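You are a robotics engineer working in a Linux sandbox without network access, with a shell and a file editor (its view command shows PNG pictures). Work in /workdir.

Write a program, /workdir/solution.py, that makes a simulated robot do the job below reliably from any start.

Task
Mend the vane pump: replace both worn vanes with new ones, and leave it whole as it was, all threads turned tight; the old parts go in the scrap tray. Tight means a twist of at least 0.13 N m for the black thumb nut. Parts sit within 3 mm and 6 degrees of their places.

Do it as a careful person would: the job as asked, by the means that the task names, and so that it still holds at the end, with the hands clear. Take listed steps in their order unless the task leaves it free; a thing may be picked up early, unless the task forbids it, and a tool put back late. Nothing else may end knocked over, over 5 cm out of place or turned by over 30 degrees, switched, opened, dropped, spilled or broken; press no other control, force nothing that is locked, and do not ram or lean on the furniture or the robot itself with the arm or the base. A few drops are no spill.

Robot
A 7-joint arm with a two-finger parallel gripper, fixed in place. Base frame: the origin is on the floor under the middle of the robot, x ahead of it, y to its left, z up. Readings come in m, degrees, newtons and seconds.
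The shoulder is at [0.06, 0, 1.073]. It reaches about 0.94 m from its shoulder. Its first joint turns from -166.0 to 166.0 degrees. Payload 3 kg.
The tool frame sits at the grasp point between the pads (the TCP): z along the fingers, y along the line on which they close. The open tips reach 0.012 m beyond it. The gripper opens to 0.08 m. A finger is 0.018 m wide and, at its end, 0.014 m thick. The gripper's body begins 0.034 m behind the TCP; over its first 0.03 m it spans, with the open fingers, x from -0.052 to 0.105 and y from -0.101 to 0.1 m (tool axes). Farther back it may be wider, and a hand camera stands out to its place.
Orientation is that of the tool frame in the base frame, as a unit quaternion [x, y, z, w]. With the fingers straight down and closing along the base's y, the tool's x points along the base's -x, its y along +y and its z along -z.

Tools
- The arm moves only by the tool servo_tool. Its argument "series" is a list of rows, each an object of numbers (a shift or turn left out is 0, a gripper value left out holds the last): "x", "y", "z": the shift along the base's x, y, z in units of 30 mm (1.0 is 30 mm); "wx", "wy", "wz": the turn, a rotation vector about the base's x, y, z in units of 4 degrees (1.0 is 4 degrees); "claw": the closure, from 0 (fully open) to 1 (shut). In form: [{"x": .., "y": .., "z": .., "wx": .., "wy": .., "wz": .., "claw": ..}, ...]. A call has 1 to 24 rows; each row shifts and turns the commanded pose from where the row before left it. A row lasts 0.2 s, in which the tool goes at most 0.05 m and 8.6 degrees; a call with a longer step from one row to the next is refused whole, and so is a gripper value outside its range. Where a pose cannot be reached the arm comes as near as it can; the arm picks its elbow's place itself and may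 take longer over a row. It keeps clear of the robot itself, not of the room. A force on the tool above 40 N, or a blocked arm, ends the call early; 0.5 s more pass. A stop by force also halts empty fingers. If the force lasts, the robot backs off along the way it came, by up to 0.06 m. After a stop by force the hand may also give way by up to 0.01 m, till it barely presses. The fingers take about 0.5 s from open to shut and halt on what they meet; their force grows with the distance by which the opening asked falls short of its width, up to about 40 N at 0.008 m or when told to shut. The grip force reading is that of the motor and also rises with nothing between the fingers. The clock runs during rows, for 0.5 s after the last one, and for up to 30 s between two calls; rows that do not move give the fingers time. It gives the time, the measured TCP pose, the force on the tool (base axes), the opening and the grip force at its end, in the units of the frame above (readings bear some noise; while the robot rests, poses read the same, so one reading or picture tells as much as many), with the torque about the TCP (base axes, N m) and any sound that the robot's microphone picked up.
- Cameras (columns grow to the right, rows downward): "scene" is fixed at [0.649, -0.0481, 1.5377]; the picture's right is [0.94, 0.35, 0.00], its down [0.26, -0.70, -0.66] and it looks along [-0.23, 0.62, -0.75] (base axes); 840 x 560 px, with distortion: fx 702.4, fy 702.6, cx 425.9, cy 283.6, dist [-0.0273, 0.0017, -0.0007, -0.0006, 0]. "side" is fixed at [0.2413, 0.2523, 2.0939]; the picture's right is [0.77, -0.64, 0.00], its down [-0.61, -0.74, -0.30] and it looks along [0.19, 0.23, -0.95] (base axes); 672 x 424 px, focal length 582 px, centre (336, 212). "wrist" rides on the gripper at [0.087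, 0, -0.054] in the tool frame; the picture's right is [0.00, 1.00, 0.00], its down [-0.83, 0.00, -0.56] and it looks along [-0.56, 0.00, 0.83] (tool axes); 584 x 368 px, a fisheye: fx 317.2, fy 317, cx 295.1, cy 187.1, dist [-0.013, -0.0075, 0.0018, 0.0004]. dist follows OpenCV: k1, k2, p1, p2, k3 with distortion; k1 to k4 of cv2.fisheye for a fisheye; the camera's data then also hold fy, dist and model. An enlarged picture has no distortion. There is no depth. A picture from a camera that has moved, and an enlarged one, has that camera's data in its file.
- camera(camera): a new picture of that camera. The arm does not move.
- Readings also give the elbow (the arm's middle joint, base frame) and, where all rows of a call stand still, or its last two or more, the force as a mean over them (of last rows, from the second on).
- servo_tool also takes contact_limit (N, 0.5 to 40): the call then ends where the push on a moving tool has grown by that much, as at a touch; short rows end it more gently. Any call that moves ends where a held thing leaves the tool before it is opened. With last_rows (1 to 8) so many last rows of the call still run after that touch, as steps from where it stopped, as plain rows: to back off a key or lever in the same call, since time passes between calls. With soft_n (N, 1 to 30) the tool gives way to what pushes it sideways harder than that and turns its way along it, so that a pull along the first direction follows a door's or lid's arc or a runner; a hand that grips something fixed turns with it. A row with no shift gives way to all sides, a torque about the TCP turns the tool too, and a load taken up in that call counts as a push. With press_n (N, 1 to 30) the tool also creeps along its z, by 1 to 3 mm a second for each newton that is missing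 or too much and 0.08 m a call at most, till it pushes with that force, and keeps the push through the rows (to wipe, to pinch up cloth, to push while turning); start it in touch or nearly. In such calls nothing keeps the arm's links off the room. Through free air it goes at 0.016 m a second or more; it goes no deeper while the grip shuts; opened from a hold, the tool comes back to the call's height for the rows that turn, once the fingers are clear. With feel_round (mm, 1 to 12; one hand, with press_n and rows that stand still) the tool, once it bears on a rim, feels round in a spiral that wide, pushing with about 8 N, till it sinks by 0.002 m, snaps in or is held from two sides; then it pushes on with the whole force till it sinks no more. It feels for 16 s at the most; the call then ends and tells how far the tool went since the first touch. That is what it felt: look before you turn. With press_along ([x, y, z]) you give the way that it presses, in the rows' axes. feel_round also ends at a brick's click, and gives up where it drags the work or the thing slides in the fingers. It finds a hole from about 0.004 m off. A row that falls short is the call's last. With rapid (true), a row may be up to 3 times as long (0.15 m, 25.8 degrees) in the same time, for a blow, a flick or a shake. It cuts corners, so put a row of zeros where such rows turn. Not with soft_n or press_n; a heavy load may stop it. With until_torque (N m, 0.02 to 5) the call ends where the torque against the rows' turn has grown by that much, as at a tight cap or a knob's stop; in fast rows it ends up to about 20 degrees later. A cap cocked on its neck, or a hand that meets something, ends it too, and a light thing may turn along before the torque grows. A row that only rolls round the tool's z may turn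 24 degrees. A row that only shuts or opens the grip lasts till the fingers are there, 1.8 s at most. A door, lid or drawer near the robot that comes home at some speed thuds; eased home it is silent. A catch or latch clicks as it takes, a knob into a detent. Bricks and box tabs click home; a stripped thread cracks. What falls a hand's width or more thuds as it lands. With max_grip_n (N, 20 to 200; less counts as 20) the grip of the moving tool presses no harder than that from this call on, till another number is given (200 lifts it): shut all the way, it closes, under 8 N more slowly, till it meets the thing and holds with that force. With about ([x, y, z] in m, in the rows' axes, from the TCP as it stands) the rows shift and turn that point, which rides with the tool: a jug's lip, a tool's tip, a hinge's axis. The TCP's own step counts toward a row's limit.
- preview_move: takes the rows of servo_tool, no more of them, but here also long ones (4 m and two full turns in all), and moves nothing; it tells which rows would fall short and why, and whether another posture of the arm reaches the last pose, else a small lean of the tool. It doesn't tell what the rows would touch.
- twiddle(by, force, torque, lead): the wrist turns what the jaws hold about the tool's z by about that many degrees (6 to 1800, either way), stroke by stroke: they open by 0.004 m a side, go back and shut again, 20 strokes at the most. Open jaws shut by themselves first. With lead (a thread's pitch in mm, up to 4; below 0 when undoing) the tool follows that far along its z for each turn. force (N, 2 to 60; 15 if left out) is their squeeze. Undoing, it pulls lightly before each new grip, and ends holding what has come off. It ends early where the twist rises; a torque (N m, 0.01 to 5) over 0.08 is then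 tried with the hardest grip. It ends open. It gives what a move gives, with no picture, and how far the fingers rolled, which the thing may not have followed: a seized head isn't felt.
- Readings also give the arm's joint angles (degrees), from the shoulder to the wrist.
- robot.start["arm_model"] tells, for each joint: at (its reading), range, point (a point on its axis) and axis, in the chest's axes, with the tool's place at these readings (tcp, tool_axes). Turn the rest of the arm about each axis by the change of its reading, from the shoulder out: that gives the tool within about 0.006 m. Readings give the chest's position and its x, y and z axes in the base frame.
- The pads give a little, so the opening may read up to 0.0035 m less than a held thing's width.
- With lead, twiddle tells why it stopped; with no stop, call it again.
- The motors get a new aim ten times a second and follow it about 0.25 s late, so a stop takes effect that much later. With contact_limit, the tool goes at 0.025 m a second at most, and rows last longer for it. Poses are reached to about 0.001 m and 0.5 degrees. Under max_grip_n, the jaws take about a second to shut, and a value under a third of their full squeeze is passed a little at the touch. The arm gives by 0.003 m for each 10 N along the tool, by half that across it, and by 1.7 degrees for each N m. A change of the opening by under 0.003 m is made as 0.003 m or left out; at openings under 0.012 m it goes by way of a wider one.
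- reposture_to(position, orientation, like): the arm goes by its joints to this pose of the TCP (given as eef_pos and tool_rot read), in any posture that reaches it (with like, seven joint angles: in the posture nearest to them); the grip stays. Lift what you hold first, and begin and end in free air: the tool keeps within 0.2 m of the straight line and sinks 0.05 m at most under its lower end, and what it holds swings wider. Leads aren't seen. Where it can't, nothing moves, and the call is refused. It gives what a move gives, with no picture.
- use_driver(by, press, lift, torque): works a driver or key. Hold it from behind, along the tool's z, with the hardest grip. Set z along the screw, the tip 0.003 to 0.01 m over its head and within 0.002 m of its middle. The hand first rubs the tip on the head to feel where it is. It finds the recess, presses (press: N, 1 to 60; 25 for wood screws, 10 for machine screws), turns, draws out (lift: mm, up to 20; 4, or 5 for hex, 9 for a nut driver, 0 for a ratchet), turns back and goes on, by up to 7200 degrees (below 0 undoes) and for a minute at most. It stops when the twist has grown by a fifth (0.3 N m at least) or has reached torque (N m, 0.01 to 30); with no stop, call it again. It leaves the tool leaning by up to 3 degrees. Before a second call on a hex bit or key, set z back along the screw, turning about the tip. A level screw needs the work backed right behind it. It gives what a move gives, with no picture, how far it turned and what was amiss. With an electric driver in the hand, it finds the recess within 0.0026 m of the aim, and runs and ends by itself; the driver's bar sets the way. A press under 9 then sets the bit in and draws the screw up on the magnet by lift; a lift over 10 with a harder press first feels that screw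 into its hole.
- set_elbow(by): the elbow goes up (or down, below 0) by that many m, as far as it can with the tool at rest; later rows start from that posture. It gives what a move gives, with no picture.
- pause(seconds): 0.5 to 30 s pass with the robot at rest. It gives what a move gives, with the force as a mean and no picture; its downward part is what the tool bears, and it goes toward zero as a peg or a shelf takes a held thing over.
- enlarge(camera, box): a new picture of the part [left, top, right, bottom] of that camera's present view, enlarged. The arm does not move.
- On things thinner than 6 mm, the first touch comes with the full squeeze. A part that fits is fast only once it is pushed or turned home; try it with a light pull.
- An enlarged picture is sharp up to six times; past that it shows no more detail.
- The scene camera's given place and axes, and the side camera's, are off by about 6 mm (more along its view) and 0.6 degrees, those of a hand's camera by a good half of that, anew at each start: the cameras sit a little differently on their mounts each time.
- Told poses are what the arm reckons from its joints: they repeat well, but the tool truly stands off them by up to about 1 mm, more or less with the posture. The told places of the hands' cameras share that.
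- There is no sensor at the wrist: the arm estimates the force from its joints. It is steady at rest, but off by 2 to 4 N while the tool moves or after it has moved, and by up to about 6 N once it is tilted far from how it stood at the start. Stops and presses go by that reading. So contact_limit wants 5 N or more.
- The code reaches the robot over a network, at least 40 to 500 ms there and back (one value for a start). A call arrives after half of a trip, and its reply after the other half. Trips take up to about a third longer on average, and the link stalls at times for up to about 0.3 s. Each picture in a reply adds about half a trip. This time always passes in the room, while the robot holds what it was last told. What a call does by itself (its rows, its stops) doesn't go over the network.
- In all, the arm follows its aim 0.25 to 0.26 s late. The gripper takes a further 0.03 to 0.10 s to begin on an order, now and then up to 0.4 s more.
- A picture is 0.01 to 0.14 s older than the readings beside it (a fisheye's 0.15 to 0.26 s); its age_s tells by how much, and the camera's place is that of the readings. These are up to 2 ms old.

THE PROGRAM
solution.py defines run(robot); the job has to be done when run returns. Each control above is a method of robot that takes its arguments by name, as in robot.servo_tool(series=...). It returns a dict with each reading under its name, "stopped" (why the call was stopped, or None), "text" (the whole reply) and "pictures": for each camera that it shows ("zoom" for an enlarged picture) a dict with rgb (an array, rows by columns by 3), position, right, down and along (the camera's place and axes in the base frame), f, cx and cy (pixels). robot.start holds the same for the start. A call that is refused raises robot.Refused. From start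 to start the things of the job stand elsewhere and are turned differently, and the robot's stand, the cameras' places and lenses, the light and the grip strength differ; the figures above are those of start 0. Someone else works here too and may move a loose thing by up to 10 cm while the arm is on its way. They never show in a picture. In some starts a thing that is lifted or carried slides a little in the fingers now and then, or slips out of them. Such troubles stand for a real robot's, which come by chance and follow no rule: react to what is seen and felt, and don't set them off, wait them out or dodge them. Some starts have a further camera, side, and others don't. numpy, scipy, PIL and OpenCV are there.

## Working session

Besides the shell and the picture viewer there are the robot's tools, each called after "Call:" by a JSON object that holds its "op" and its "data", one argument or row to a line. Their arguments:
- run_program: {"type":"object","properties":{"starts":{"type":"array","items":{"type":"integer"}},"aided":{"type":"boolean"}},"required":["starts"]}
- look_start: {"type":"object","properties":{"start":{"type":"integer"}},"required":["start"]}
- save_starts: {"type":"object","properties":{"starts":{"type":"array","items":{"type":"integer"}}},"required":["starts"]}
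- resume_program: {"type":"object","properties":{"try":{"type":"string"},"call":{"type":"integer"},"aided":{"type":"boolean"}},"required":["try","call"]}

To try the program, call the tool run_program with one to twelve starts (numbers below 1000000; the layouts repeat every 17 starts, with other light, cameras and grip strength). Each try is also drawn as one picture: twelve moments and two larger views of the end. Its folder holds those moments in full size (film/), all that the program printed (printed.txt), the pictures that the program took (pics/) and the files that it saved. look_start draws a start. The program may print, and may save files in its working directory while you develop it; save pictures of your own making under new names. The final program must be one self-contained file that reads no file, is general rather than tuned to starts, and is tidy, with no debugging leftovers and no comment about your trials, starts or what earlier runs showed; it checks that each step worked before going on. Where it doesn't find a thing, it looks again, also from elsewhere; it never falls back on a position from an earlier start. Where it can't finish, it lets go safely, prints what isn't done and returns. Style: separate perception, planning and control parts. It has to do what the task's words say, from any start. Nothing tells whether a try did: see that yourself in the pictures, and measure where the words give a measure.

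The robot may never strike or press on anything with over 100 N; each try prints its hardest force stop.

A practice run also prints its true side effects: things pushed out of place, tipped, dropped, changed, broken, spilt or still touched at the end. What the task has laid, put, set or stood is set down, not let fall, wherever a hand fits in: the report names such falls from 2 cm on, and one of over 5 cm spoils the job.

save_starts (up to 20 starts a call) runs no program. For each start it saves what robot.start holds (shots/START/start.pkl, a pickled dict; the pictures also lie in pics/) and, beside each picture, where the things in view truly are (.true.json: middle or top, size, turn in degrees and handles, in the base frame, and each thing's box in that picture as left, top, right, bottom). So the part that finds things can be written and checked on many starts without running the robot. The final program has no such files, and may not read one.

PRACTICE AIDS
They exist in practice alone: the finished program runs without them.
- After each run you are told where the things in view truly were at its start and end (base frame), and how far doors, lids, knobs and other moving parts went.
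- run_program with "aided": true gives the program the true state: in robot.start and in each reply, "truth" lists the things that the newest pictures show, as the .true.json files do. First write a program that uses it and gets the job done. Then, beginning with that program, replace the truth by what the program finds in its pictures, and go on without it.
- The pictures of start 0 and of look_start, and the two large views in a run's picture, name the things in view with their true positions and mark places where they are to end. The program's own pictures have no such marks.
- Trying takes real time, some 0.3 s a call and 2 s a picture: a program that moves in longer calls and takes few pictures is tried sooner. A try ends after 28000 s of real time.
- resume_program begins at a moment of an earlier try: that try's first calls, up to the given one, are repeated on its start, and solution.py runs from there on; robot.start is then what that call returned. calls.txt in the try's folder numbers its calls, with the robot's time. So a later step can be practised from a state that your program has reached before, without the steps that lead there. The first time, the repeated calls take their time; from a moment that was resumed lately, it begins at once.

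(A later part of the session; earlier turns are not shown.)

```bash
cd /workdir && cat src/00_head.py src/10_geometry.py src/20_models.py
```

```text
"""Mends the vane pump: takes it apart, swaps the two worn vanes for new ones and builds it up again."""

from collections import namedtuple
from functools import cached_property
from itertools import product

import cv2
import numpy as np
from scipy.spatial import ConvexHull
from scipy.spatial.transform import Rotation
# ======================================================================================
# Geometry: poses are 4 x 4 matrices, lengths are in mm and angles in degrees
# ======================================================================================

X, Y, Z = np.eye(3)
NO_POINTS = np.zeros((0, 3))
RANDOM = np.random.default_rng(0)


def pose(position=(0, 0, 0), rotation=None):
    matrix = np.eye(4)
    matrix[:3, 3] = position
    if rotation is not None:
        matrix[:3, :3] = rotation
    return matrix


def turn(axis, degrees):
    return Rotation.from_rotvec(np.asarray(axis, float) * degrees, degrees=True).as_matrix()


def nudge(values):
    """The pose of a shift (three values) and a rotation vector (three more)."""
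    return pose(values[:3], turn(values[3:], 1.0))


def flat(x, y, z, yaw=0.0):
    return pose((x, y, z), turn(Z, yaw))


def shifted(frame, shift):
    return pose(shift) @ frame


def inverse(frame):
    return pose(-frame[:3, :3].T @ frame[:3, 3], frame[:3, :3].T)


def apply(frame, points):
    return np.asarray(points, float) @ frame[:3, :3].T + frame[:3, 3]


def place(frame):
    return frame[:3, 3].copy()


def unit(vector):
    return vector / np.maximum(np.linalg.norm(vector, axis=-1, keepdims=True), 1e-9)


def heading(vector):
    return float(np.degrees(np.arctan2(vector[1], vector[0])))


def wrap(degrees, period=360.0):
    return (degrees + period / 2) % period - period / 2


def angle_between(a, b):
    return float(np.degrees(np.arccos(np.clip(unit(a) @ unit(b), -1, 1))))


def difference(target, source):
    """The shift and the rotation vector that take source to target."""
    rotation = Rotation.from_matrix(target[:3, :3] @ source[:3, :3].T)
    return place(target) - place(source), rotation.as_rotvec(degrees=True)


def swing(a, b):
    """The smallest rotation that takes direction a to direction b."""
    axis = np.cross(a, b)
    if np.linalg.norm(axis) < 1e-6:
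        axis = np.cross(a, [0.6, 0.8, 0.0])
    return turn(unit(axis), angle_between(a, b))


def farthest(points, count):
    """So many of the points, spread evenly."""
    chosen, distances = [], np.linalg.norm(points, axis=1)
    for _ in range(count):
        chosen.append(points[distances.argmax()])
        distances = np.minimum(distances, np.linalg.norm(points - chosen[-1], axis=1))
    return np.array(chosen)


def fingers_down(position, yaw):
    """The tool pointing down, with its x axis (the camera's side) towards the heading yaw."""
    return pose(position, turn(Z, yaw) @ np.diag([1.0, -1.0, -1.0]))


# Plane figures are functions that give a point's signed distance from the outline.

def circle(x, y, radius):
    return lambda p: np.hypot(p[..., 0] - x, p[..., 1] - y) - radius


def box(x0, x1, y0, y1):
    return lambda p: np.maximum(np.maximum(x0 - p[..., 0], p[..., 0] - x1),
                                np.maximum(y0 - p[..., 1], p[..., 1] - y1))


def hull(points):
    sides = ConvexHull(np.asarray(points, float)).equations
    return lambda p: (p @ sides[:, :2].T + sides[:, 2]).max(axis=-1)


def arc(x, y, radius, count=36):
    angles = np.linspace(0, 2 * np.pi, count, endpoint=False)
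    return [(x + radius * np.cos(a), y + radius * np.sin(a)) for a in angles]


def rounded_box(half_x, half_y, radius):
    return hull([point for x in (-1, 1) for y in (-1, 1)
                 for point in arc(x * (half_x - radius), y * (half_y - radius), radius)])


def union(*figures):
    return lambda p: np.min([figure(p) for figure in figures], axis=0)


def common(*figures):
    return lambda p: np.max([figure(p) for figure in figures], axis=0)


def cut(figure, *holes):
    return lambda p: np.max([figure(p)] + [-hole(p) for hole in holes], axis=0)


class Prism:
    """A plane figure drawn out from height z0 to z1; rims names the edges that show."""

    def __init__(self, figure, z0, z1, rims="top bottom sides", spacing=1.5):
        self.figure, self.z0, self.z1, self.rims, self.spacing = figure, z0, z1, rims, spacing
        coarse = self._grid(np.array([-110.0, -110.0]), np.array([110.0, 110.0]), 1.0)
        near = coarse[figure(coarse) < 1.0]
        low, high = near.min(axis=0) - 1.0, near.max(axis=0) + 1.0
        self.step = 0.2 if (high - low).max() < 60 else 0.4
        grid = self._grid(low, high, self.step)
        contours = cv2.findContours((figure(grid) < 0).astype(np.uint8), cv2.RETR_LIST, cv2.CHAIN_APPROX_NONE)[0]
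        self.loops = [self._snap(grid[c[:, 0, 1], c[:, 0, 0]]) for c in contours]
        self.stride = max(1, round(spacing / self.step))
        outline = np.vstack([points for points, _ in self.loops])
        self.low, self.high = np.append(outline.min(axis=0), z0), np.append(outline.max(axis=0), z1)

    @staticmethod
    def _grid(low, high, step):
        return np.stack(np.meshgrid(np.arange(low[0], high[0], step), np.arange(low[1], high[1], step)), -1)

    def _snap(self, points):
        for _ in range(3):
            normals = unit(np.stack([self.figure(points + d) - self.figure(points - d) for d in 0.01 * np.eye(2)], -1))
            points = points - normals * self.figure(points)[:, None]
        return points, normals

    def distance(self, points):
        height = points[..., 2]
        return np.maximum(self.figure(points[..., :2]), np.maximum(self.z0 - height, height - self.z1))

    def surface(self, spacing):
        """Points all over the prism's faces."""
        grid = self._grid(self.low + spacing / 3, self.high, spacing).reshape(-1, 2)
        face = grid[self.figure(grid) < 0]
        wall = np.vstack([points[::max(1, int(spacing / self.step))] for points, _ in self.loops])
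        heights = np.linspace(self.z0, self.z1, 2 + int((self.z1 - self.z0) / spacing))
        layers = [(face, self.z0), (face, self.z1)] + [(wall, z) for z in heights]
        return np.vstack([np.column_stack([points, np.full(len(points), z)]) for points, z in layers])

    def rim_samples(self):
        """Points on the upper and lower rims, with their tangents and outward directions."""
        samples = [np.zeros((0, 9))]
        for points, normals in self.loops:
            p, n = points[self.stride // 2::self.stride], normals[self.stride // 2::self.stride]
            one = np.ones(len(p))
            for name, height, side in (("top", self.z1, 1), ("bottom", self.z0, -1)):
                if name in self.rims:
                    samples.append(np.column_stack([p, height * one, -n[:, 1], n[:, 0], 0 * one, n, side * one]))
        return np.vstack(samples)

    def side_samples(self, eye):
        """The same for the lines along which the walls turn away from the eye."""
        samples = [np.zeros((0, 9))]
        if "sides" in self.rims:
            heights = np.arange(self.z0 + self.spacing / 2, self.z1, self.spacing)
            for points, normals in self.loops:
                facing = np.sum(normals * (eye[:2] - points), axis=1) > 0
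                for i in np.flatnonzero(facing != np.roll(facing, 1)):
                    middle, outward = (points[i] + points[i - 1]) / 2, unit(normals[i] + normals[i - 1])
                    samples.append(np.array([[*middle, z, 0, 0, 1, *outward, 0] for z in heights]).reshape(-1, 9))
        return np.vstack(samples)

    def blocks(self, starts, ends):
        """Which of the straight lines from starts to ends pass through the prism."""
        rays = ends - starts
        safe = np.where(np.abs(rays) < 1e-9, 1e-9, rays)
        a, b = (self.low - starts) / safe, (self.high - starts) / safe
        enter = np.maximum(np.minimum(a, b).max(axis=1), 0.0)
        leave = np.minimum(np.maximum(a, b).min(axis=1), 1.0)
        hit = enter < leave
        if hit.any():
            along = enter[hit, None] + (leave - enter)[hit, None] * np.linspace(0.01, 0.99, 14)
            inside = self.figure(starts[hit, None, :2] + along[..., None] * rays[hit, None, :2]) < 0
            hit[hit] = inside.any(axis=1)
        return hit


class Shape:
    """A rigid thing made of prisms."""

    SIDES = unit(np.random.default_rng(0).normal(size=(400, 3))).astype(np.float32)

    def __init__(self, *prisms):
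        self.prisms = prisms
        rims = np.vstack([prism.rim_samples() for prism in prisms])
        self.rims = rims[self.distance(rims[:, :3] + rims[:, 6:] * [0.3, 0.3, -0.3]) > 0]
        self.skin = self.surface(1.2)
        self.hull = self.skin[ConvexHull(self.skin).vertices]
        self.radius = np.linalg.norm(self.hull, axis=1).max()
        self.spread_points = farthest(self.skin, 60)
        inside = np.random.default_rng(0).uniform(self.hull.min(axis=0), self.hull.max(axis=0), (2000, 3))
        self.inside = inside[self.distance(inside) < -0.5][:32]
        self._outlines = np.full((len(self.SIDES), 64, 6), np.nan, np.float32)

    def surface(self, spacing):
        points = np.vstack([prism.surface(spacing) for prism in self.prisms])
        return points[self.distance(points) > -0.3]

    def distance(self, points):
        return np.min([prism.distance(points) for prism in self.prisms], axis=0)

    def blocks(self, starts, ends):
        hit = np.zeros(len(starts), bool)
        for prism in self.prisms:
            hit[~hit] = prism.blocks(starts[~hit], ends[~hit])
        return hit

    def edges(self, eye):
        """Points (and their tangents) on the edges that an eye, given in the shape's frame, sees."""
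        samples = np.vstack([self.rims] + [prism.side_samples(eye) for prism in self.prisms])
        points, outward = samples[:, :3], samples[:, 6:].copy()
        sight = eye - points
        faces = (np.sum(outward[:, :2] * sight[:, :2], axis=1) > 0) | (outward[:, 2] * sight[:, 2] >= 0)
        outward[self.distance(points + outward * 0.3) < 0, 2] *= -1
        off = points + outward * 0.3
        return samples[faces & ~self.blocks(off, np.broadcast_to(eye, off.shape)), :6]

    def outlines(self, eyes):
        """A few such points for each of many eyes, taken from the nearest of a fixed set of sides."""
        sides = (eyes @ self.SIDES.T).argmax(axis=1)
        for side in np.unique(sides[np.isnan(self._outlines[sides, 0, 0])]):
            edges = self.edges(self.SIDES[side] * (150.0 + self.radius))
            self._outlines[side] = edges[np.linspace(0, len(edges) - 1, self._outlines.shape[1]).astype(int)]
        return self._outlines[sides]


# ======================================================================================
# Models: the shapes and colours of the things, and where they are held.
# The work frame has its origin on the bench under the pump's middle, x along the line of
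# the two studs and the pump's label towards -y. A loose part's origin is in its middle.
# ======================================================================================

STUD_X, STUD_TOP, ROTOR_Y, DISC_TOP, TRAY_FLOOR = 42.0, 68.5, -11.5, 16.0, 4.0


def colour(red=(-0.2, 0.2), blue=(-0.25, 0.25), bright=(0, 300)):
    """A test for pixels that are given as log(red / green), log(blue / green) and brightness."""
    low, high = np.array([red, blue, bright]).T
    return lambda pixels: ((pixels >= low) & (pixels <= high)).all(axis=-1)


def either(*tests):
    return lambda pixels: np.any([test(pixels) for test in tests], axis=0)


MAT = colour(red=(-1.0, -0.2), bright=(25, 300))
BRASS = colour(red=(-0.15, 0.4), blue=(-3.0, -0.5))
ORANGE = colour(red=(0.36, 1.0), blue=(-1.3, -0.35))
RED = colour(red=(0.7, 3.0), blue=(-0.35, 0.5))
WHITE = colour(bright=(115, 300))
BRIGHT_STEEL = colour(bright=(60, 300))
DARK_STEEL = either(colour(bright=(0, 150)), colour(red=(-1.0, 0.2), bright=(0, 75)))
BLACK = either(colour(red=(-0.2, 0.6), blue=(-0.4, 0.4), bright=(0, 78)), colour(red=(-1.0, 0.6), bright=(0, 42)))

HOLES = [circle(side * STUD_X, 0, 3.25) for side in (-1, 1)]
FLANGE = union(common(circle(0, 0, 32), box(-60, 60, -29.6, 29.6)), box(-STUD_X, STUD_X, -7, 7),
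               circle(STUD_X, 0, 9), circle(-STUD_X, 0, 9))


def base_prisms():
    """The plate with its screws and label, and the disc."""
    screws = [Prism(cut(circle(x, y, 4.6), circle(x, y, 2.2)), 6, 10, "top") for x in (-66, 66) for y in (-66, 52)]
    return [Prism(box(-75, 75, -75, 60.4), 0, 6, "top", 3), Prism(box(-35, 35, -72.3, -61.2), 6, 6.4, "top"),
            Prism(circle(0, 0, 56.4), 6, 16, "top", 3), *screws]


def rotor_prisms():
    """The slotted rotor, its shaft and the studs."""
    return [Prism(cut(circle(0, ROTOR_Y, 14), box(-20, 20, ROTOR_Y - 2.25, ROTOR_Y + 2.25)), 16, 45.7),
            Prism(circle(0, ROTOR_Y, 3.8), 16, 57.6, "top sides"),
            *[Prism(circle(side * STUD_X, 0, 3), 16, STUD_TOP, "sides") for side in (-1, 1)]]


def ring_prisms(z=0.0):
    return [Prism(cut(FLANGE, circle(0, 0, 26), *HOLES), z - 15, z + 15)]


def cover_prisms(z=0.0):
    return [Prism(cut(FLANGE, *HOLES), z - 9, z - 1), Prism(circle(0, ROTOR_Y, 10), z - 1, z + 8.6)]


def baffle_prisms(z=0.0):
    prisms = [Prism(box(-22, 22, -23, 23), z + 5, z + 7, "top sides")]
    for side in (-1, 1):
        ear = hull(arc(side * STUD_X, 0, 9) + [(side * 22, -23), (side * 22, 23)])
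        prisms += [Prism(cut(ear, *HOLES), z - 7, z - 5),
                   Prism(box(side * 21 - 1, side * 21 + 1, -23, 23), z - 7, z + 5, "sides")]
    return prisms


def nut_prisms(x=0.0, z=0.0):
    return [Prism(cut(circle(x, 0, 7.4), circle(x, 0, 3.2)), z - 12, z + 3, spacing=1),
            Prism(cut(circle(x, 0, 11), circle(x, 0, 3.2)), z + 3, z + 12, spacing=1)]


class Kind:
    """What is known of a sort of thing.

    ups are the directions of the thing that may point up when it rests, alike the turns that leave it
    as it is. grip is the tool's pose and the width between the pads with which it is fitted; pinches
    are the places (point, closing direction, width) where it can be picked up however it lies. Let go
    with a tilt of up to steady degrees, it comes to stand upright.
    """

    def __init__(self, name, prisms, tint=None, ups=(Z,), alike=(), grip=None, pinches=(), steady=45.0):
        self.name, self.shape, self.tint, self.ups = name, Shape(*prisms), tint, ups
        self.alike = [np.eye(4)] + [pose(rotation=turn(axis, degrees)) for axis, degrees in alike]
        self.round = len(alike) > 3
        self.grip, self.pinches, self.steady = grip, pinches, steady


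HALF_TURNS = [(X, 180), (Y, 180), (Z, 180)]
RING_Z, COVER_Z, BAFFLE_Z, NUT_Z, VANE_Z = 31.0, 55.0, 61.0, 68.0, 30.5

NUT = Kind("thumb nut", nut_prisms(), BLACK, (Z, X, X, -Z), [(Z, degrees) for degrees in range(30, 360, 30)],
           (fingers_down((0, 0, 12), 0), 22.0), [((0, 0, 7.5), Y, 22.0)], 13.0)
BAFFLE = Kind("oil baffle", baffle_prisms(), BRASS, (Z, Z, -Z, Y), [(Z, 180)],
              (fingers_down((0, 0, 7.5), 0), 46.0), [((0, 0, 6), Y, 46.0), ((21, 0, 0), Y, 46.0)], 78.0)
COVER = Kind("end cover", cover_prisms(), BRIGHT_STEEL, (Z, Z, -Z), [],
             (fingers_down((0, 0, 4.5), 0), 59.2),
             [((0, 0, -5), Y, 59.2), ((0, ROTOR_Y, 4), X, 20.0), ((0, ROTOR_Y, 4), Y, 20.0),
              ((0, 22, -5), Z, 8.0), ((STUD_X, 0, -5), Y, 18.0), ((-STUD_X, 0, -5), Y, 18.0)], 78.0)
RING = Kind("stator ring", ring_prisms(), DARK_STEEL, (Z, Z, Z, Y), HALF_TURNS,
            (fingers_down((0, 0, 7), 0), 59.2),
            [((0, 0, 4), Y, 59.2), ((0, 25, 0), Z, 30.0), ((STUD_X, 0, 5), Y, 18.0)])
WORN_VANE, NEW_VANE = [
    Kind(name, [Prism(box(-8.5, 8.5, -2, 2), -14.5, 14.5, spacing=1)], tint, (Z, Y, Y, X), HALF_TURNS,
         (fingers_down((11.2, 0, 12.8), 0), 4.0),
         [((0, 0, 10), Y, 4.0), ((5, 0, 0), Y, 4.0), ((0, 0, 10), X, 17.0), ((0, 0, 0), Z, 29.0)], 3.0)
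    for name, tint in (("worn vane", BLACK), ("new vane", ORANGE))]
TRAY = Kind("scrap tray", [Prism(cut(rounded_box(64.5, 49, 9.5), rounded_box(61.5, 46, 6.5)), -12, 12, spacing=3),
                           Prism(rounded_box(62, 46.5, 7), -12, TRAY_FLOOR - 12, "")], RED, alike=[(Z, 180)])
RACK = Kind("vane rack", [Prism(box(-48, 48, -20, 20), -7, -3, "top"), Prism(box(-48, 48, 2.4, 12), -3, 7),
                          Prism(box(-48, 48, -12, -2.4), -3, 7)], WHITE, alike=[(Z, 180)])
BASE = Kind("pump body", base_prisms() + rotor_prisms())
WHOLE_PUMP = Kind("pump", base_prisms() + ring_prisms(RING_Z) + cover_prisms(COVER_Z) + baffle_prisms(BAFFLE_Z)
                  + nut_prisms(STUD_X, NUT_Z) + nut_prisms(-STUD_X, NUT_Z))


# The hand, as points in the tool frame: a pad's face, a finger with the jaws shut, and the body with its camera.
PAD = np.array([(x, 0.0, z) for x in np.arange(-8.5, 8.6) for z in np.arange(-7.5, 11.6)])
FINGER_PRISM = Prism(hull([(0, 12), (14, 12), (15, -6), (27, -40), (12, -40), (0, -8)]), -9, 9)
FINGER, FINGER_SKIN = [FINGER_PRISM.surface(spacing)[:, [2, 0, 1]] for spacing in (2.5, 1.2)]
CAMERA_OUTLINE = hull([(-52, -44), (-32, -34), (32, -34), (96, -48), (106, -61), (106, -105), (-52, -105)])
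HAND_BODY = np.vstack([Prism(box(-32, 32, -101, 101), -105, -34).surface(12.0),
                       Prism(circle(0, 0, 55), -260, -105).surface(18.0),
                       Prism(CAMERA_OUTLINE, -45, 45).surface(10.0)[:, [0, 2, 1]]])
CAMERA_PLACE, CAMERA_AXIS = np.array([87.0, 0.0, -54.0]), unit(np.array([-0.56, 0.0, 0.83]))
WRIST_BALL = 65.0 * Shape.SIDES[:80]
FULL_OPENING = 80.0


def both_fingers(gap, points=FINGER):
    one = points + Y * gap / 2
    return np.vstack([one, one * [1, -1, 1]])
```

```bash
cd /workdir && cat src/30_vision.py
```

```text
# ======================================================================================
# Perception, first part: fitting models to pictures
# ======================================================================================

class View:
    """A pinhole picture and the camera's pose in the work frame."""

    WAYS = 8

    def __init__(self, picture, frame):
        self.frame = frame
        self.f, self.centre = float(picture["f"]), np.array([picture["cx"], picture["cy"]], np.float32)
        rgb = picture["rgb"].astype(np.float32) + 4.0
        self.size = np.array(rgb.shape[1::-1])
        self.tone = cv2.GaussianBlur(np.sqrt(rgb), (0, 0), 0.9)
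        red, green, blue = np.moveaxis(self.tone ** 2, 2, 0)
        self.colours = np.dstack([np.log(red / green), np.log(blue / green), np.max([red, green, blue], axis=0)])
        self._masks = {}
        self._cell = max(2, round(self.f / 60))
        self.hide_behind(NO_POINTS)

    def mask(self, tint):
        if tint not in self._masks:
            self._masks[tint] = tint(self.colours)
        return self._masks[tint]

    def project(self, points):
        """The pixels of points that are given in the camera's frame."""
        return self.f * points[..., :2] / np.maximum(points[..., 2:], 1.0) + self.centre

    def pixels(self, points):
        """The rows and columns of such points, and whether they lie in the picture."""
        exact = self.project(points) + 0.5
        inside = (exact[..., 0] > 3) & (exact[..., 0] < self.size[0] - 3)
        inside &= (exact[..., 1] > 3) & (exact[..., 1] < self.size[1] - 3) & (points[..., 2] > 20)
        return (exact[..., 1] * inside).astype(np.int32), (exact[..., 0] * inside).astype(np.int32), inside

    def visible(self, points):
        """The same, and whether nothing known stands in front of them."""
        rows, columns, inside = self.pixels(points)
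        return rows, columns, inside & (points[..., 2] < self._depth[rows // self._cell, columns // self._cell] + 4)

    def hide_behind(self, surface):
        """Takes note of the surfaces (points in the work frame) that may hide what is looked for."""
        points = apply(inverse(self.frame), surface)
        rows, columns, inside = self.pixels(points)
        depth = np.full(self.size[::-1] // self._cell + 1, 1e5, np.float32)
        np.minimum.at(depth, (rows[inside] // self._cell, columns[inside] // self._cell), points[inside, 2])
        self._depth = cv2.morphologyEx(depth, cv2.MORPH_OPEN, np.ones((3, 3), np.uint8))

    def ray(self, pixel):
        return self.frame[:3, :3] @ unit(np.append((pixel - self.centre) / self.f, 1.0))

    def on_level(self, pixel, height):
        ray = self.ray(pixel)
        return place(self.frame) + ray * (height - self.frame[2, 3]) / ray[2]

    def blobs(self, tint, least):
        """The middles of the patches of a colour that have at least so many pixels, largest first."""
        _, _, stats, middles = cv2.connectedComponentsWithStats(self.mask(tint).astype(np.uint8))
        areas = stats[1:, cv2.CC_STAT_AREA]
        return [middles[1 + i] for i in np.argsort(-areas) if areas[i] >= least]

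    @cached_property
    def edge_distances(self):
        """For each of several directions, every pixel's distance from the nearest edge that runs that way."""
        across, down = cv2.Sobel(self.tone, cv2.CV_32F, 1, 0) / 8, cv2.Sobel(self.tone, cv2.CV_32F, 0, 1) / 8
        channel = np.hypot(across, down).argmax(axis=2)[..., None]
        across, down = [np.take_along_axis(slope, channel, 2)[..., 0] for slope in (across, down)]
        least = 1000 * max(0.05, 2.2 * np.median(np.hypot(across, down)))
        edges = cv2.Canny((1000 * across).astype(np.int16), (1000 * down).astype(np.int16), least, 1.6 * least,
                          L2gradient=True) > 0
        ways = np.arctan2(across, -down) * self.WAYS / np.pi
        return np.array([cv2.distanceTransform((~edges | (np.abs(wrap(ways - way, self.WAYS)) > 0.9)).astype(np.uint8),
                                               cv2.DIST_L2, 3) for way in range(self.WAYS)])

    def find_edges(self, pixels, normals, reach):
        """How far along its normal the likeliest edge lies from each pixel, and how strong it is."""
        steps = np.arange(-reach - 1.5, reach + 1.51, 0.5)
        profile = 0.0
        for aside in (-2.4, -1.2, 0.0, 1.2, 2.4):
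            at = (pixels + normals[:, ::-1] * [aside, -aside])[:, None] + normals[:, None] * steps[:, None]
            profile = profile + cv2.remap(self.tone, at.astype(np.float32), None, cv2.INTER_LINEAR,
                                          borderMode=cv2.BORDER_REPLICATE) / 5
        slopes = np.linalg.norm(profile[:, 3:] - profile[:, :-3], axis=2) / 1.5
        before, here, after = slopes[:, :-2], slopes[:, 1:-1], slopes[:, 2:]
        offsets = ((steps[3:] + steps[:-3]) / 2)[1:-1]
        strengths = here * (here >= before) * (here > after)
        best = (strengths / (strengths + 0.25) * np.exp(-(offsets / reach) ** 2)).argmax(axis=1)
        chosen = np.arange(len(pixels)), best
        bend = np.minimum((before - 2 * here + after)[chosen], -1e-6)
        return offsets[best] + np.clip(0.25 * (before - after)[chosen] / bend, -0.25, 0.25), strengths[chosen]


def agreement(kind, view, poses, tolerance, edges=None):
    """How well each of many poses agrees with a view, from 0 to 1, given a tolerance in mm."""
    local = (inverse(view.frame) @ poses).astype(np.float32)
    turns, shifts = local[:, :3, :3].transpose(0, 2, 1), local[:, None, :3, 3]
    if edges is None:
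        edges = kind.shape.outlines(-(shifts @ local[:, :3, :3])[:, 0])
    points, tangents = edges[..., :3] @ turns + shifts, edges[..., 3:] @ turns
    along = tangents[..., :2] * points[..., 2:] - points[..., :2] * tangents[..., 2:]
    ways = np.rint(np.arctan2(along[..., 1], along[..., 0]) * (View.WAYS / np.pi)).astype(np.int32)
    rows, columns, seen = view.visible(points)
    slack = 1.0 + tolerance * view.f / np.maximum(points[..., 2], 1.0)
    hits, chance = [np.exp(-(view.edge_distances[(ways + by) % View.WAYS, rows, columns] / slack) ** 2)
                    for by in (0, View.WAYS // 2)]
    score = np.sum(hits * (1 - 0.4 * chance) * seen, axis=1) / (0.8 * seen.sum(axis=1) + 0.2 * seen.shape[1])
    if kind.tint:
        rows, columns, seen = view.visible(kind.shape.inside.astype(np.float32) @ turns + shifts)
        share = (np.sum(view.mask(kind.tint)[rows, columns] & seen, axis=1) + 0.5) / (seen.sum(axis=1) + 1.0)
        score *= np.minimum(0.15 + 1.1 * share, 1.0)
    return score


def match(kind, views, poses, tolerance):
    """The agreement of each of many poses with all the views."""
    batches = np.array_split(poses, 1 + len(poses) // 2000)
    return np.concatenate([np.mean([agreement(kind, view, batch, tolerance) for view in views], axis=0)
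                           for batch in batches])


def score(kind, views, frame):
    """The agreement of a single pose, taken closely."""
    return float(np.mean([agreement(kind, view, frame[None], 0.6,
                                    kind.shape.edges(place(inverse(frame) @ view.frame))[None]) for view in views]))


def distinct(kind, poses, scores, count, apart):
    """The best of the poses that lie so many mm apart from each other."""
    order = np.argsort(-scores)[:3000]
    marks = (np.eye(3)[2 if kind.round else 0:] * kind.shape.radius / 2) @ poses[order, :3, :3].transpose(0, 2, 1)
    marks = np.hstack([poses[order, :3, 3], marks.reshape(len(order), -1)])
    chosen, free = [], np.ones(len(order), bool)
    while free.any() and len(chosen) < count:
        chosen.append(free.argmax())
        free &= np.linalg.norm(marks - marks[chosen[-1]], axis=1) > apart
    return poses[order[chosen]]


def jitter(poses, changes):
    """The poses, each shifted and turned about its own origin by a row of six changes."""
    moved = poses.copy()
    moved[:, :3, 3] += changes[:, :3]
    moved[:, :3, :3] = Rotation.from_rotvec(changes[:, 3:], degrees=True).as_matrix() @ poses[:, :3, :3]
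    return moved


def climb(kind, views, guesses, freedom, count, coarse=4.0):
    """Improves the most promising of many guesses by random steps, and gives the best few results."""
    steps = np.array(freedom) * np.repeat([0.6, 45.0 / kind.shape.radius], 3)
    poses = distinct(kind, guesses, match(kind, views, guesses, coarse), 120, 1.5 * coarse)
    for tolerance in np.geomspace(coarse, 1.0, 12):
        changes = RANDOM.normal(size=(len(poses), 30, 6)) * RANDOM.uniform(0.2, 1.0, (30, 1)) * steps * tolerance
        changes[:, 0] = 0
        tries = jitter(np.repeat(poses, 30, axis=0), changes.reshape(-1, 6))
        scores = match(kind, views, tries, tolerance).reshape(-1, 30)
        poses = tries.reshape(-1, 30, 4, 4)[np.arange(len(poses)), scores.argmax(axis=1)]
    return distinct(kind, poses, scores.max(axis=1), count, 4.0)


def fit_edges(shape, views, frames, spread, reaches):
    """Finds the values for which frames(values), the shape's pose in each camera, lays its edges on those seen.

    spread tells how far each value is expected to lie from zero, reaches how far (mm) each round looks.
    """
    spread = np.array(spread, float)
    values = np.zeros(len(spread))
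    for reach in reaches:
        slopes, errors = [np.diag(1 / spread)], [-values / spread]
        varied = zip(*[frames(values + step) for step in 0.01 * np.eye(len(values))])
        for view, frame, others in zip(views, frames(values), varied):
            edges = shape.edges(place(inverse(frame)))
            edges = edges[view.visible(apply(frame, edges[:, :3]))[2]]
            if len(edges) < 8:
                continue
            points = apply(frame, edges[:, :3])
            pixels, scale = view.project(points), view.f / np.median(points[:, 2])
            normals = unit(view.project(apply(frame, edges[:, :3] + 0.1 * edges[:, 3:])) - pixels)[:, ::-1] * [-1, 1]
            offsets, strengths = view.find_edges(pixels, normals, 1.0 + reach * scale)
            weights = strengths / (strengths + 0.15) / np.hypot(1.0, offsets / (0.3 + 0.3 * reach * scale))
            weights *= (strengths > 0.05) * 40.0 / (scale * np.sqrt(len(edges)))
            moves = [np.sum((view.project(apply(other, edges[:, :3])) - pixels) * normals, axis=1) for other in others]
            slopes.append(np.transpose(moves) / 0.01 * weights[:, None])
            errors.append(offsets * weights)
        values = values + np.linalg.lstsq(np.vstack(slopes), np.concatenate(errors), rcond=None)[0]
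    return values


def refine(kind, views, frame, spread, reaches=(3, 2, 1.5, 1, 0.7, 0.5)):
    """The pose near frame that fits the views best; spread is how far it may shift and turn."""
    def moved(values):
        return jitter(frame[None], values[None])[0]

    return moved(fit_edges(kind.shape, views, lambda values: [inverse(view.frame) @ moved(values) for view in views],
                           spread, reaches))


def camera_pose(picture):
    axes = Rotation.from_matrix(np.column_stack([picture["right"], picture["down"], picture["along"]]))
    return pose(1000.0 * np.array(picture["position"]), axes.as_matrix())


def spot_pump(view, heights):
    """Looks for the whole pump under every brass patch of a view; gives its best pose and the score."""
    guesses = [flat(*view.on_level(middle, height + BAFFLE_Z + 4) - Z * (BAFFLE_Z + 4), yaw)
               for middle in view.blobs(BRASS, 30)[:12] for height in heights for yaw in range(0, 360, 6)]
    if not guesses:
        return None, 0.0
    poses = [refine(WHOLE_PUMP, [view], frame, [10, 10, 30, 0.01, 0.01, 5])
             for frame in climb(WHOLE_PUMP, [view], np.array(guesses), [1, 1, 1, 0, 0, 1], 6, coarse=6.0)]
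    return max(((frame, score(WHOLE_PUMP, [view], frame)) for frame in poses), key=lambda found: found[1])


def calibrate(views, guess):
    """Fits the pump's pose, and the error of the hand camera's told pose, to views from several sides."""
    changes = RANDOM.normal(size=(4000, 6)) * [12, 12, 14, 0, 0, 2]
    guesses = jitter(np.array([guess, guess @ flat(0, 0, 0, 180)] * 2000), changes)
    alone = [refine(WHOLE_PUMP, [view], climb(WHOLE_PUMP, [view], guesses, [1, 1, 1, 0, 0, 1], 1)[0],
                    [5, 5, 5, 0.01, 0.01, 2]) for view in views]
    relations = np.vstack([np.hstack([np.eye(3), -view.frame[:3, :3]]) for view in views] + [0.1 * np.eye(6)[3:]])
    rough = np.linalg.lstsq(relations, np.concatenate([*map(place, alone), np.zeros(3)]), rcond=None)[0]
    pump = flat(*rough[:3], heading(np.sum([frame[:3, 0] for frame in alone], axis=0)))

    def frames(values):
        return [inverse(view.frame @ pose(rough[3:]) @ nudge(values[6:])) @ pump @ nudge(values[:6]) for view in views]

    values = fit_edges(WHOLE_PUMP.shape, views, frames, [4, 4, 4, 0.02, 0.02, 2, 4, 4, 4, 0.4, 0.4, 0.4],
                       (3, 3, 2, 1.5, 1, 0.7, 0.5, 0.5))
    return pump @ nudge(values[:6]), pose(rough[3:]) @ nudge(values[6:])
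```

```bash
cd /workdir && cat src/40_bench.py
```

```text
# ======================================================================================
# Perception, second part: what stands where on the bench
# ======================================================================================

class Thing:
    """A thing on the bench: its pose (None while unknown) and whether that can be relied on without a look."""

    def __init__(self, kind, frame=None, sure=True):
        self.kind, self.pose, self.sure = kind, frame, sure and frame is not None

    def is_at(self, seat, shift=1.5, degrees=3.0):
        offset = np.abs(place(self.pose) - place(seat))
        return (offset < shift).all() and self.turned_from(seat) < degrees

    def is_level(self):
        return np.abs(self.pose[2, :3]).max() > 0.99

    def turned_from(self, seat):
        if self.kind.round:
            return angle_between(self.pose[:3, 2], seat[:3, 2])
        return min(np.linalg.norm(difference(self.pose @ alike, seat)[1]) for alike in self.kind.alike)


class Relief:
    """Heights over the bench, in cells of 1 mm: as they are, and with every thing grown by a margin."""

    CORNER, CELLS = np.array([-560.0, -400.0]), np.array([1120, 800])

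    def __init__(self, heights):
        self.close = cv2.dilate(heights, np.ones((3, 3), np.uint8))
        self.grown = cv2.dilate(self.close, np.ones((13, 13), np.uint8))

    @classmethod
    def of(cls, points, ground=0.0):
        heights = np.zeros(cls.CELLS[::-1], np.float32) + ground
        np.maximum.at(heights, cls.cells(points), points[:, 2])
        return cls(heights)

    @classmethod
    def cells(cls, points):
        columns, rows = np.moveaxis(np.clip(points[..., :2] - cls.CORNER, 0, cls.CELLS - 1).astype(np.int32), -1, 0)
        return rows, columns

    @classmethod
    def grid(cls, spacing):
        steps = [corner + np.arange(spacing / 2, count, spacing) for corner, count in zip(cls.CORNER, cls.CELLS)]
        return np.stack(np.meshgrid(*steps, [0.0]), -1)[:, :, 0]

    def depth(self, points, grown=False):
        """How far a set of points (or each of many sets) reaches into the relief."""
        return ((self.grown if grown else self.close)[self.cells(points)] - points[..., 2]).max(axis=-1)


class Bench:
    """The known things, the bare mat and what else stands around it."""

    LEAN, TALLEST = 0.45, 280.0

    def __init__(self):
        self.things = []
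        self.mat = np.zeros(Relief.CELLS[::-1], bool)
        self.walls = np.zeros(Relief.CELLS[::-1], np.float32)

    def others(self, thing):
        return [other for other in self.things if other is not thing and other.pose is not None]

    def surface(self, without=None):
        return np.vstack([NO_POINTS] + [apply(t.pose, t.kind.shape.skin) for t in self.others(without)])

    def relief(self, without=None, walls=True):
        return Relief.of(self.surface(without), self.walls * walls)

    def neighbours(self, thing):
        """The loose things that lie close to it, nearest first."""
        gaps = [(np.linalg.norm(place(other.pose) - place(thing.pose)) - other.kind.shape.radius, other)
                for other in self.others(thing) if other.kind.grip]
        return [other for gap, other in sorted(gaps, key=lambda pair: pair[0]) if gap < thing.kind.shape.radius + 30]

    def is_on_another(self, thing):
        """Whether the thing stands on or over something else than the mat."""
        return self.relief(thing).close[Relief.cells(apply(thing.pose, thing.kind.shape.skin))].max() > 0

    def map_ground(self, views, shoulder):
        """Marks the bare mat; what hides the mat further from the robot counts as a wall that leans back."""
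        spacing = 4
        grid = Relief.grid(spacing)
        mat, seen = np.zeros((2, *grid.shape[:2]), bool)
        for view in views:
            rows, columns, visible = view.visible(apply(inverse(view.frame), grid))
            seen |= visible
            mat |= visible & view.mask(MAT)[rows, columns]
        known = self.relief(walls=False).grown[Relief.cells(grid)] > 0
        mat = cv2.morphologyEx(mat.astype(np.uint8), cv2.MORPH_OPEN, np.ones((3, 3), np.uint8))
        mat = cv2.morphologyEx(mat | known, cv2.MORPH_CLOSE, np.ones((7, 7), np.uint8))
        self.mat = cv2.resize(mat, Relief.CELLS, interpolation=cv2.INTER_NEAREST) > 0
        inwards = unit((shoulder - grid) * [1, 1, 0])
        on_the_way = np.array([self.mat[Relief.cells(grid + step * inwards)] for step in range(0, 400, spacing)])
        heights = np.minimum(spacing * on_the_way.argmax(axis=0) / self.LEAN, self.TALLEST)
        near_seen = cv2.dilate((seen & (mat == 0)).astype(np.uint8), np.ones((15, 15), np.uint8))
        self.walls = cv2.resize((heights * near_seen).astype(np.float32), Relief.CELLS)

    def search(self, thing, views, centre, radius, count, extra=()):
        """The poses within radius of centre at which the views may show the thing, likeliest first."""
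        kind, relief = thing.kind, self.relief(thing, walls=False)
        spots = centre + RANDOM.uniform(-radius, radius, (40000, 3))
        spots[:, 2] = relief.close[Relief.cells(spots)] * (RANDOM.random(len(spots)) < 0.7) + 10
        off_mat = cv2.distanceTransform((~self.mat).astype(np.uint8), cv2.DIST_L2, 5)[Relief.cells(spots)]
        weights = self._evidence(kind, views, spots) * (off_mat < kind.shape.radius + 10) + 1e-9
        guesses = self._resting(kind, spots[RANDOM.choice(len(spots), 50000, p=weights / weights.sum())], relief)
        guesses = np.concatenate([guesses, np.reshape(extra, (-1, 4, 4))])
        twins = [place(other.pose) for other in self.others(thing) if other.kind is kind]
        for twin in twins:
            guesses = guesses[np.linalg.norm(guesses[:, :3, 3] - twin, axis=1) > 12]
        freedom = [1, 1, 1, 1, 1, 1] if kind.grip else [1, 1, 0, 0, 0, 1]
        found = [self.fit(thing, views, frame)
                 for frame in climb(kind, views, guesses, freedom, 10, min(1.5 + radius / 30, 5.0))]
        found = [(frame, value) for frame, value in found
                 if all(np.linalg.norm(place(frame) - twin) > 9 for twin in twins)]
        best = []
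        for frame, value in sorted(found, key=lambda pair: -pair[1]):
            if all(np.linalg.norm(place(frame) - place(other)) > 15 for other, _ in best):
                best.append((frame, value))
        return best[:count]

    @staticmethod
    def _evidence(kind, views, spots):
        """How much of the kind's colour the views show around each spot."""
        total, seen = np.zeros((2, len(spots)))
        for view in views:
            points = apply(inverse(view.frame), spots)
            width = 1 + int(kind.shape.radius * view.f / np.median(np.abs(points[:, 2])))
            rows, columns, inside = view.pixels(points)
            share = cv2.blur(view.mask(kind.tint).astype(np.float32), (width, width))[rows, columns]
            total, seen = total + inside * np.log(np.clip(share, 0.002, 0.4)), seen + inside
        return np.exp(total / np.maximum(seen, 1)) * (seen > 0)

    @staticmethod
    def _resting(kind, spots, relief):
        """A pose over each spot, in one of the ways that the kind may lie or lean there."""
        count = len(spots)
        loose = 1.0 if kind.grip else 0.0
        poses = RANDOM.choice([pose(rotation=swing(up, Z)) for up in kind.ups], count)
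        tilts = RANDOM.normal(size=(count, 2)) * RANDOM.choice([0, 0, 12, 30], (count, 1)) * loose
        poses = jitter(poses, np.column_stack([spots, np.zeros((count, 2)), RANDOM.uniform(0, 360, count)]))
        poses = jitter(poses, np.column_stack([np.zeros((count, 3)), tilts, np.zeros(count)]))
        points = kind.shape.spread_points @ poses[:, :3, :3].transpose(0, 2, 1) + poses[:, None, :3, 3]
        on_mat, on_top = -points[..., 2].min(axis=1), relief.depth(points)
        poses[:, 2, 3] += on_mat + (on_top - on_mat) * np.minimum(RANDOM.uniform(0, 2, count), 1.0) * loose
        return poses

    def plausibility(self, thing, frame):
        """1 if the thing can rest like that, and less if it would reach into something or tip or fall."""
        shape = thing.kind.shape
        points = apply(frame, shape.skin[::1 + len(shape.skin) // 1500])
        gaps = points[:, 2]
        for other in self.others(thing):
            if np.linalg.norm(place(other.pose) - place(frame)) < other.kind.shape.radius + shape.radius + 3:
                gaps = np.minimum(gaps, other.kind.shape.distance(apply(inverse(other.pose), points)))
        if gaps.min() > 2.5:
            return 0.7
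        support = cv2.convexHull(points[gaps <= 2.5, :2].astype(np.float32))
        steady = cv2.pointPolygonTest(support, tuple(frame[:2, 3]), True) > -4
        return float(min(np.interp(gaps.min(), [-3.5, -2.0], [0.6, 1.0]), 1.0 if steady else 0.8))

    def fit(self, thing, views, guess):
        """The best pose near a guess, level if the views allow it, and its score."""
        kind = thing.kind
        free = refine(kind, views, guess, [3, 3, 3, 6, 6, 8]) if kind.grip else guess
        if kind.round:
            free = pose(place(free), turn(Z, heading(free[:3, 2])) @ turn(Y, angle_between(free[:3, 2], Z)))
        up = max((free[:3, :3] @ alike[:3, :3] @ up for alike in kind.alike for up in kind.ups), key=lambda v: v[2])
        level = refine(kind, views, pose(place(free), swing(up, Z) @ free[:3, :3]), [3, 3, 2, 0.01, 0.01, 6])
        if kind.round and abs(level[2, 2]) > 0.9:
            level = pose(place(level), swing(Z, Z * np.sign(level[2, 2])))
        free_score, level_score = score(kind, views, free), score(kind, views, level)
        if angle_between(up, Z) > 7 or level_score < free_score - 0.04:
            return free, free_score * self.plausibility(thing, free)
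        lowest = apply(level, kind.shape.hull)[:, 2].min()
        if -3.5 < lowest < 2.5:
            level = refine(kind, views, shifted(level, -lowest * Z), [2, 2, 0.01, 0.01, 0.01, 0.01], (1.5, 1, 0.7))
        return level, level_score * self.plausibility(thing, level)
```

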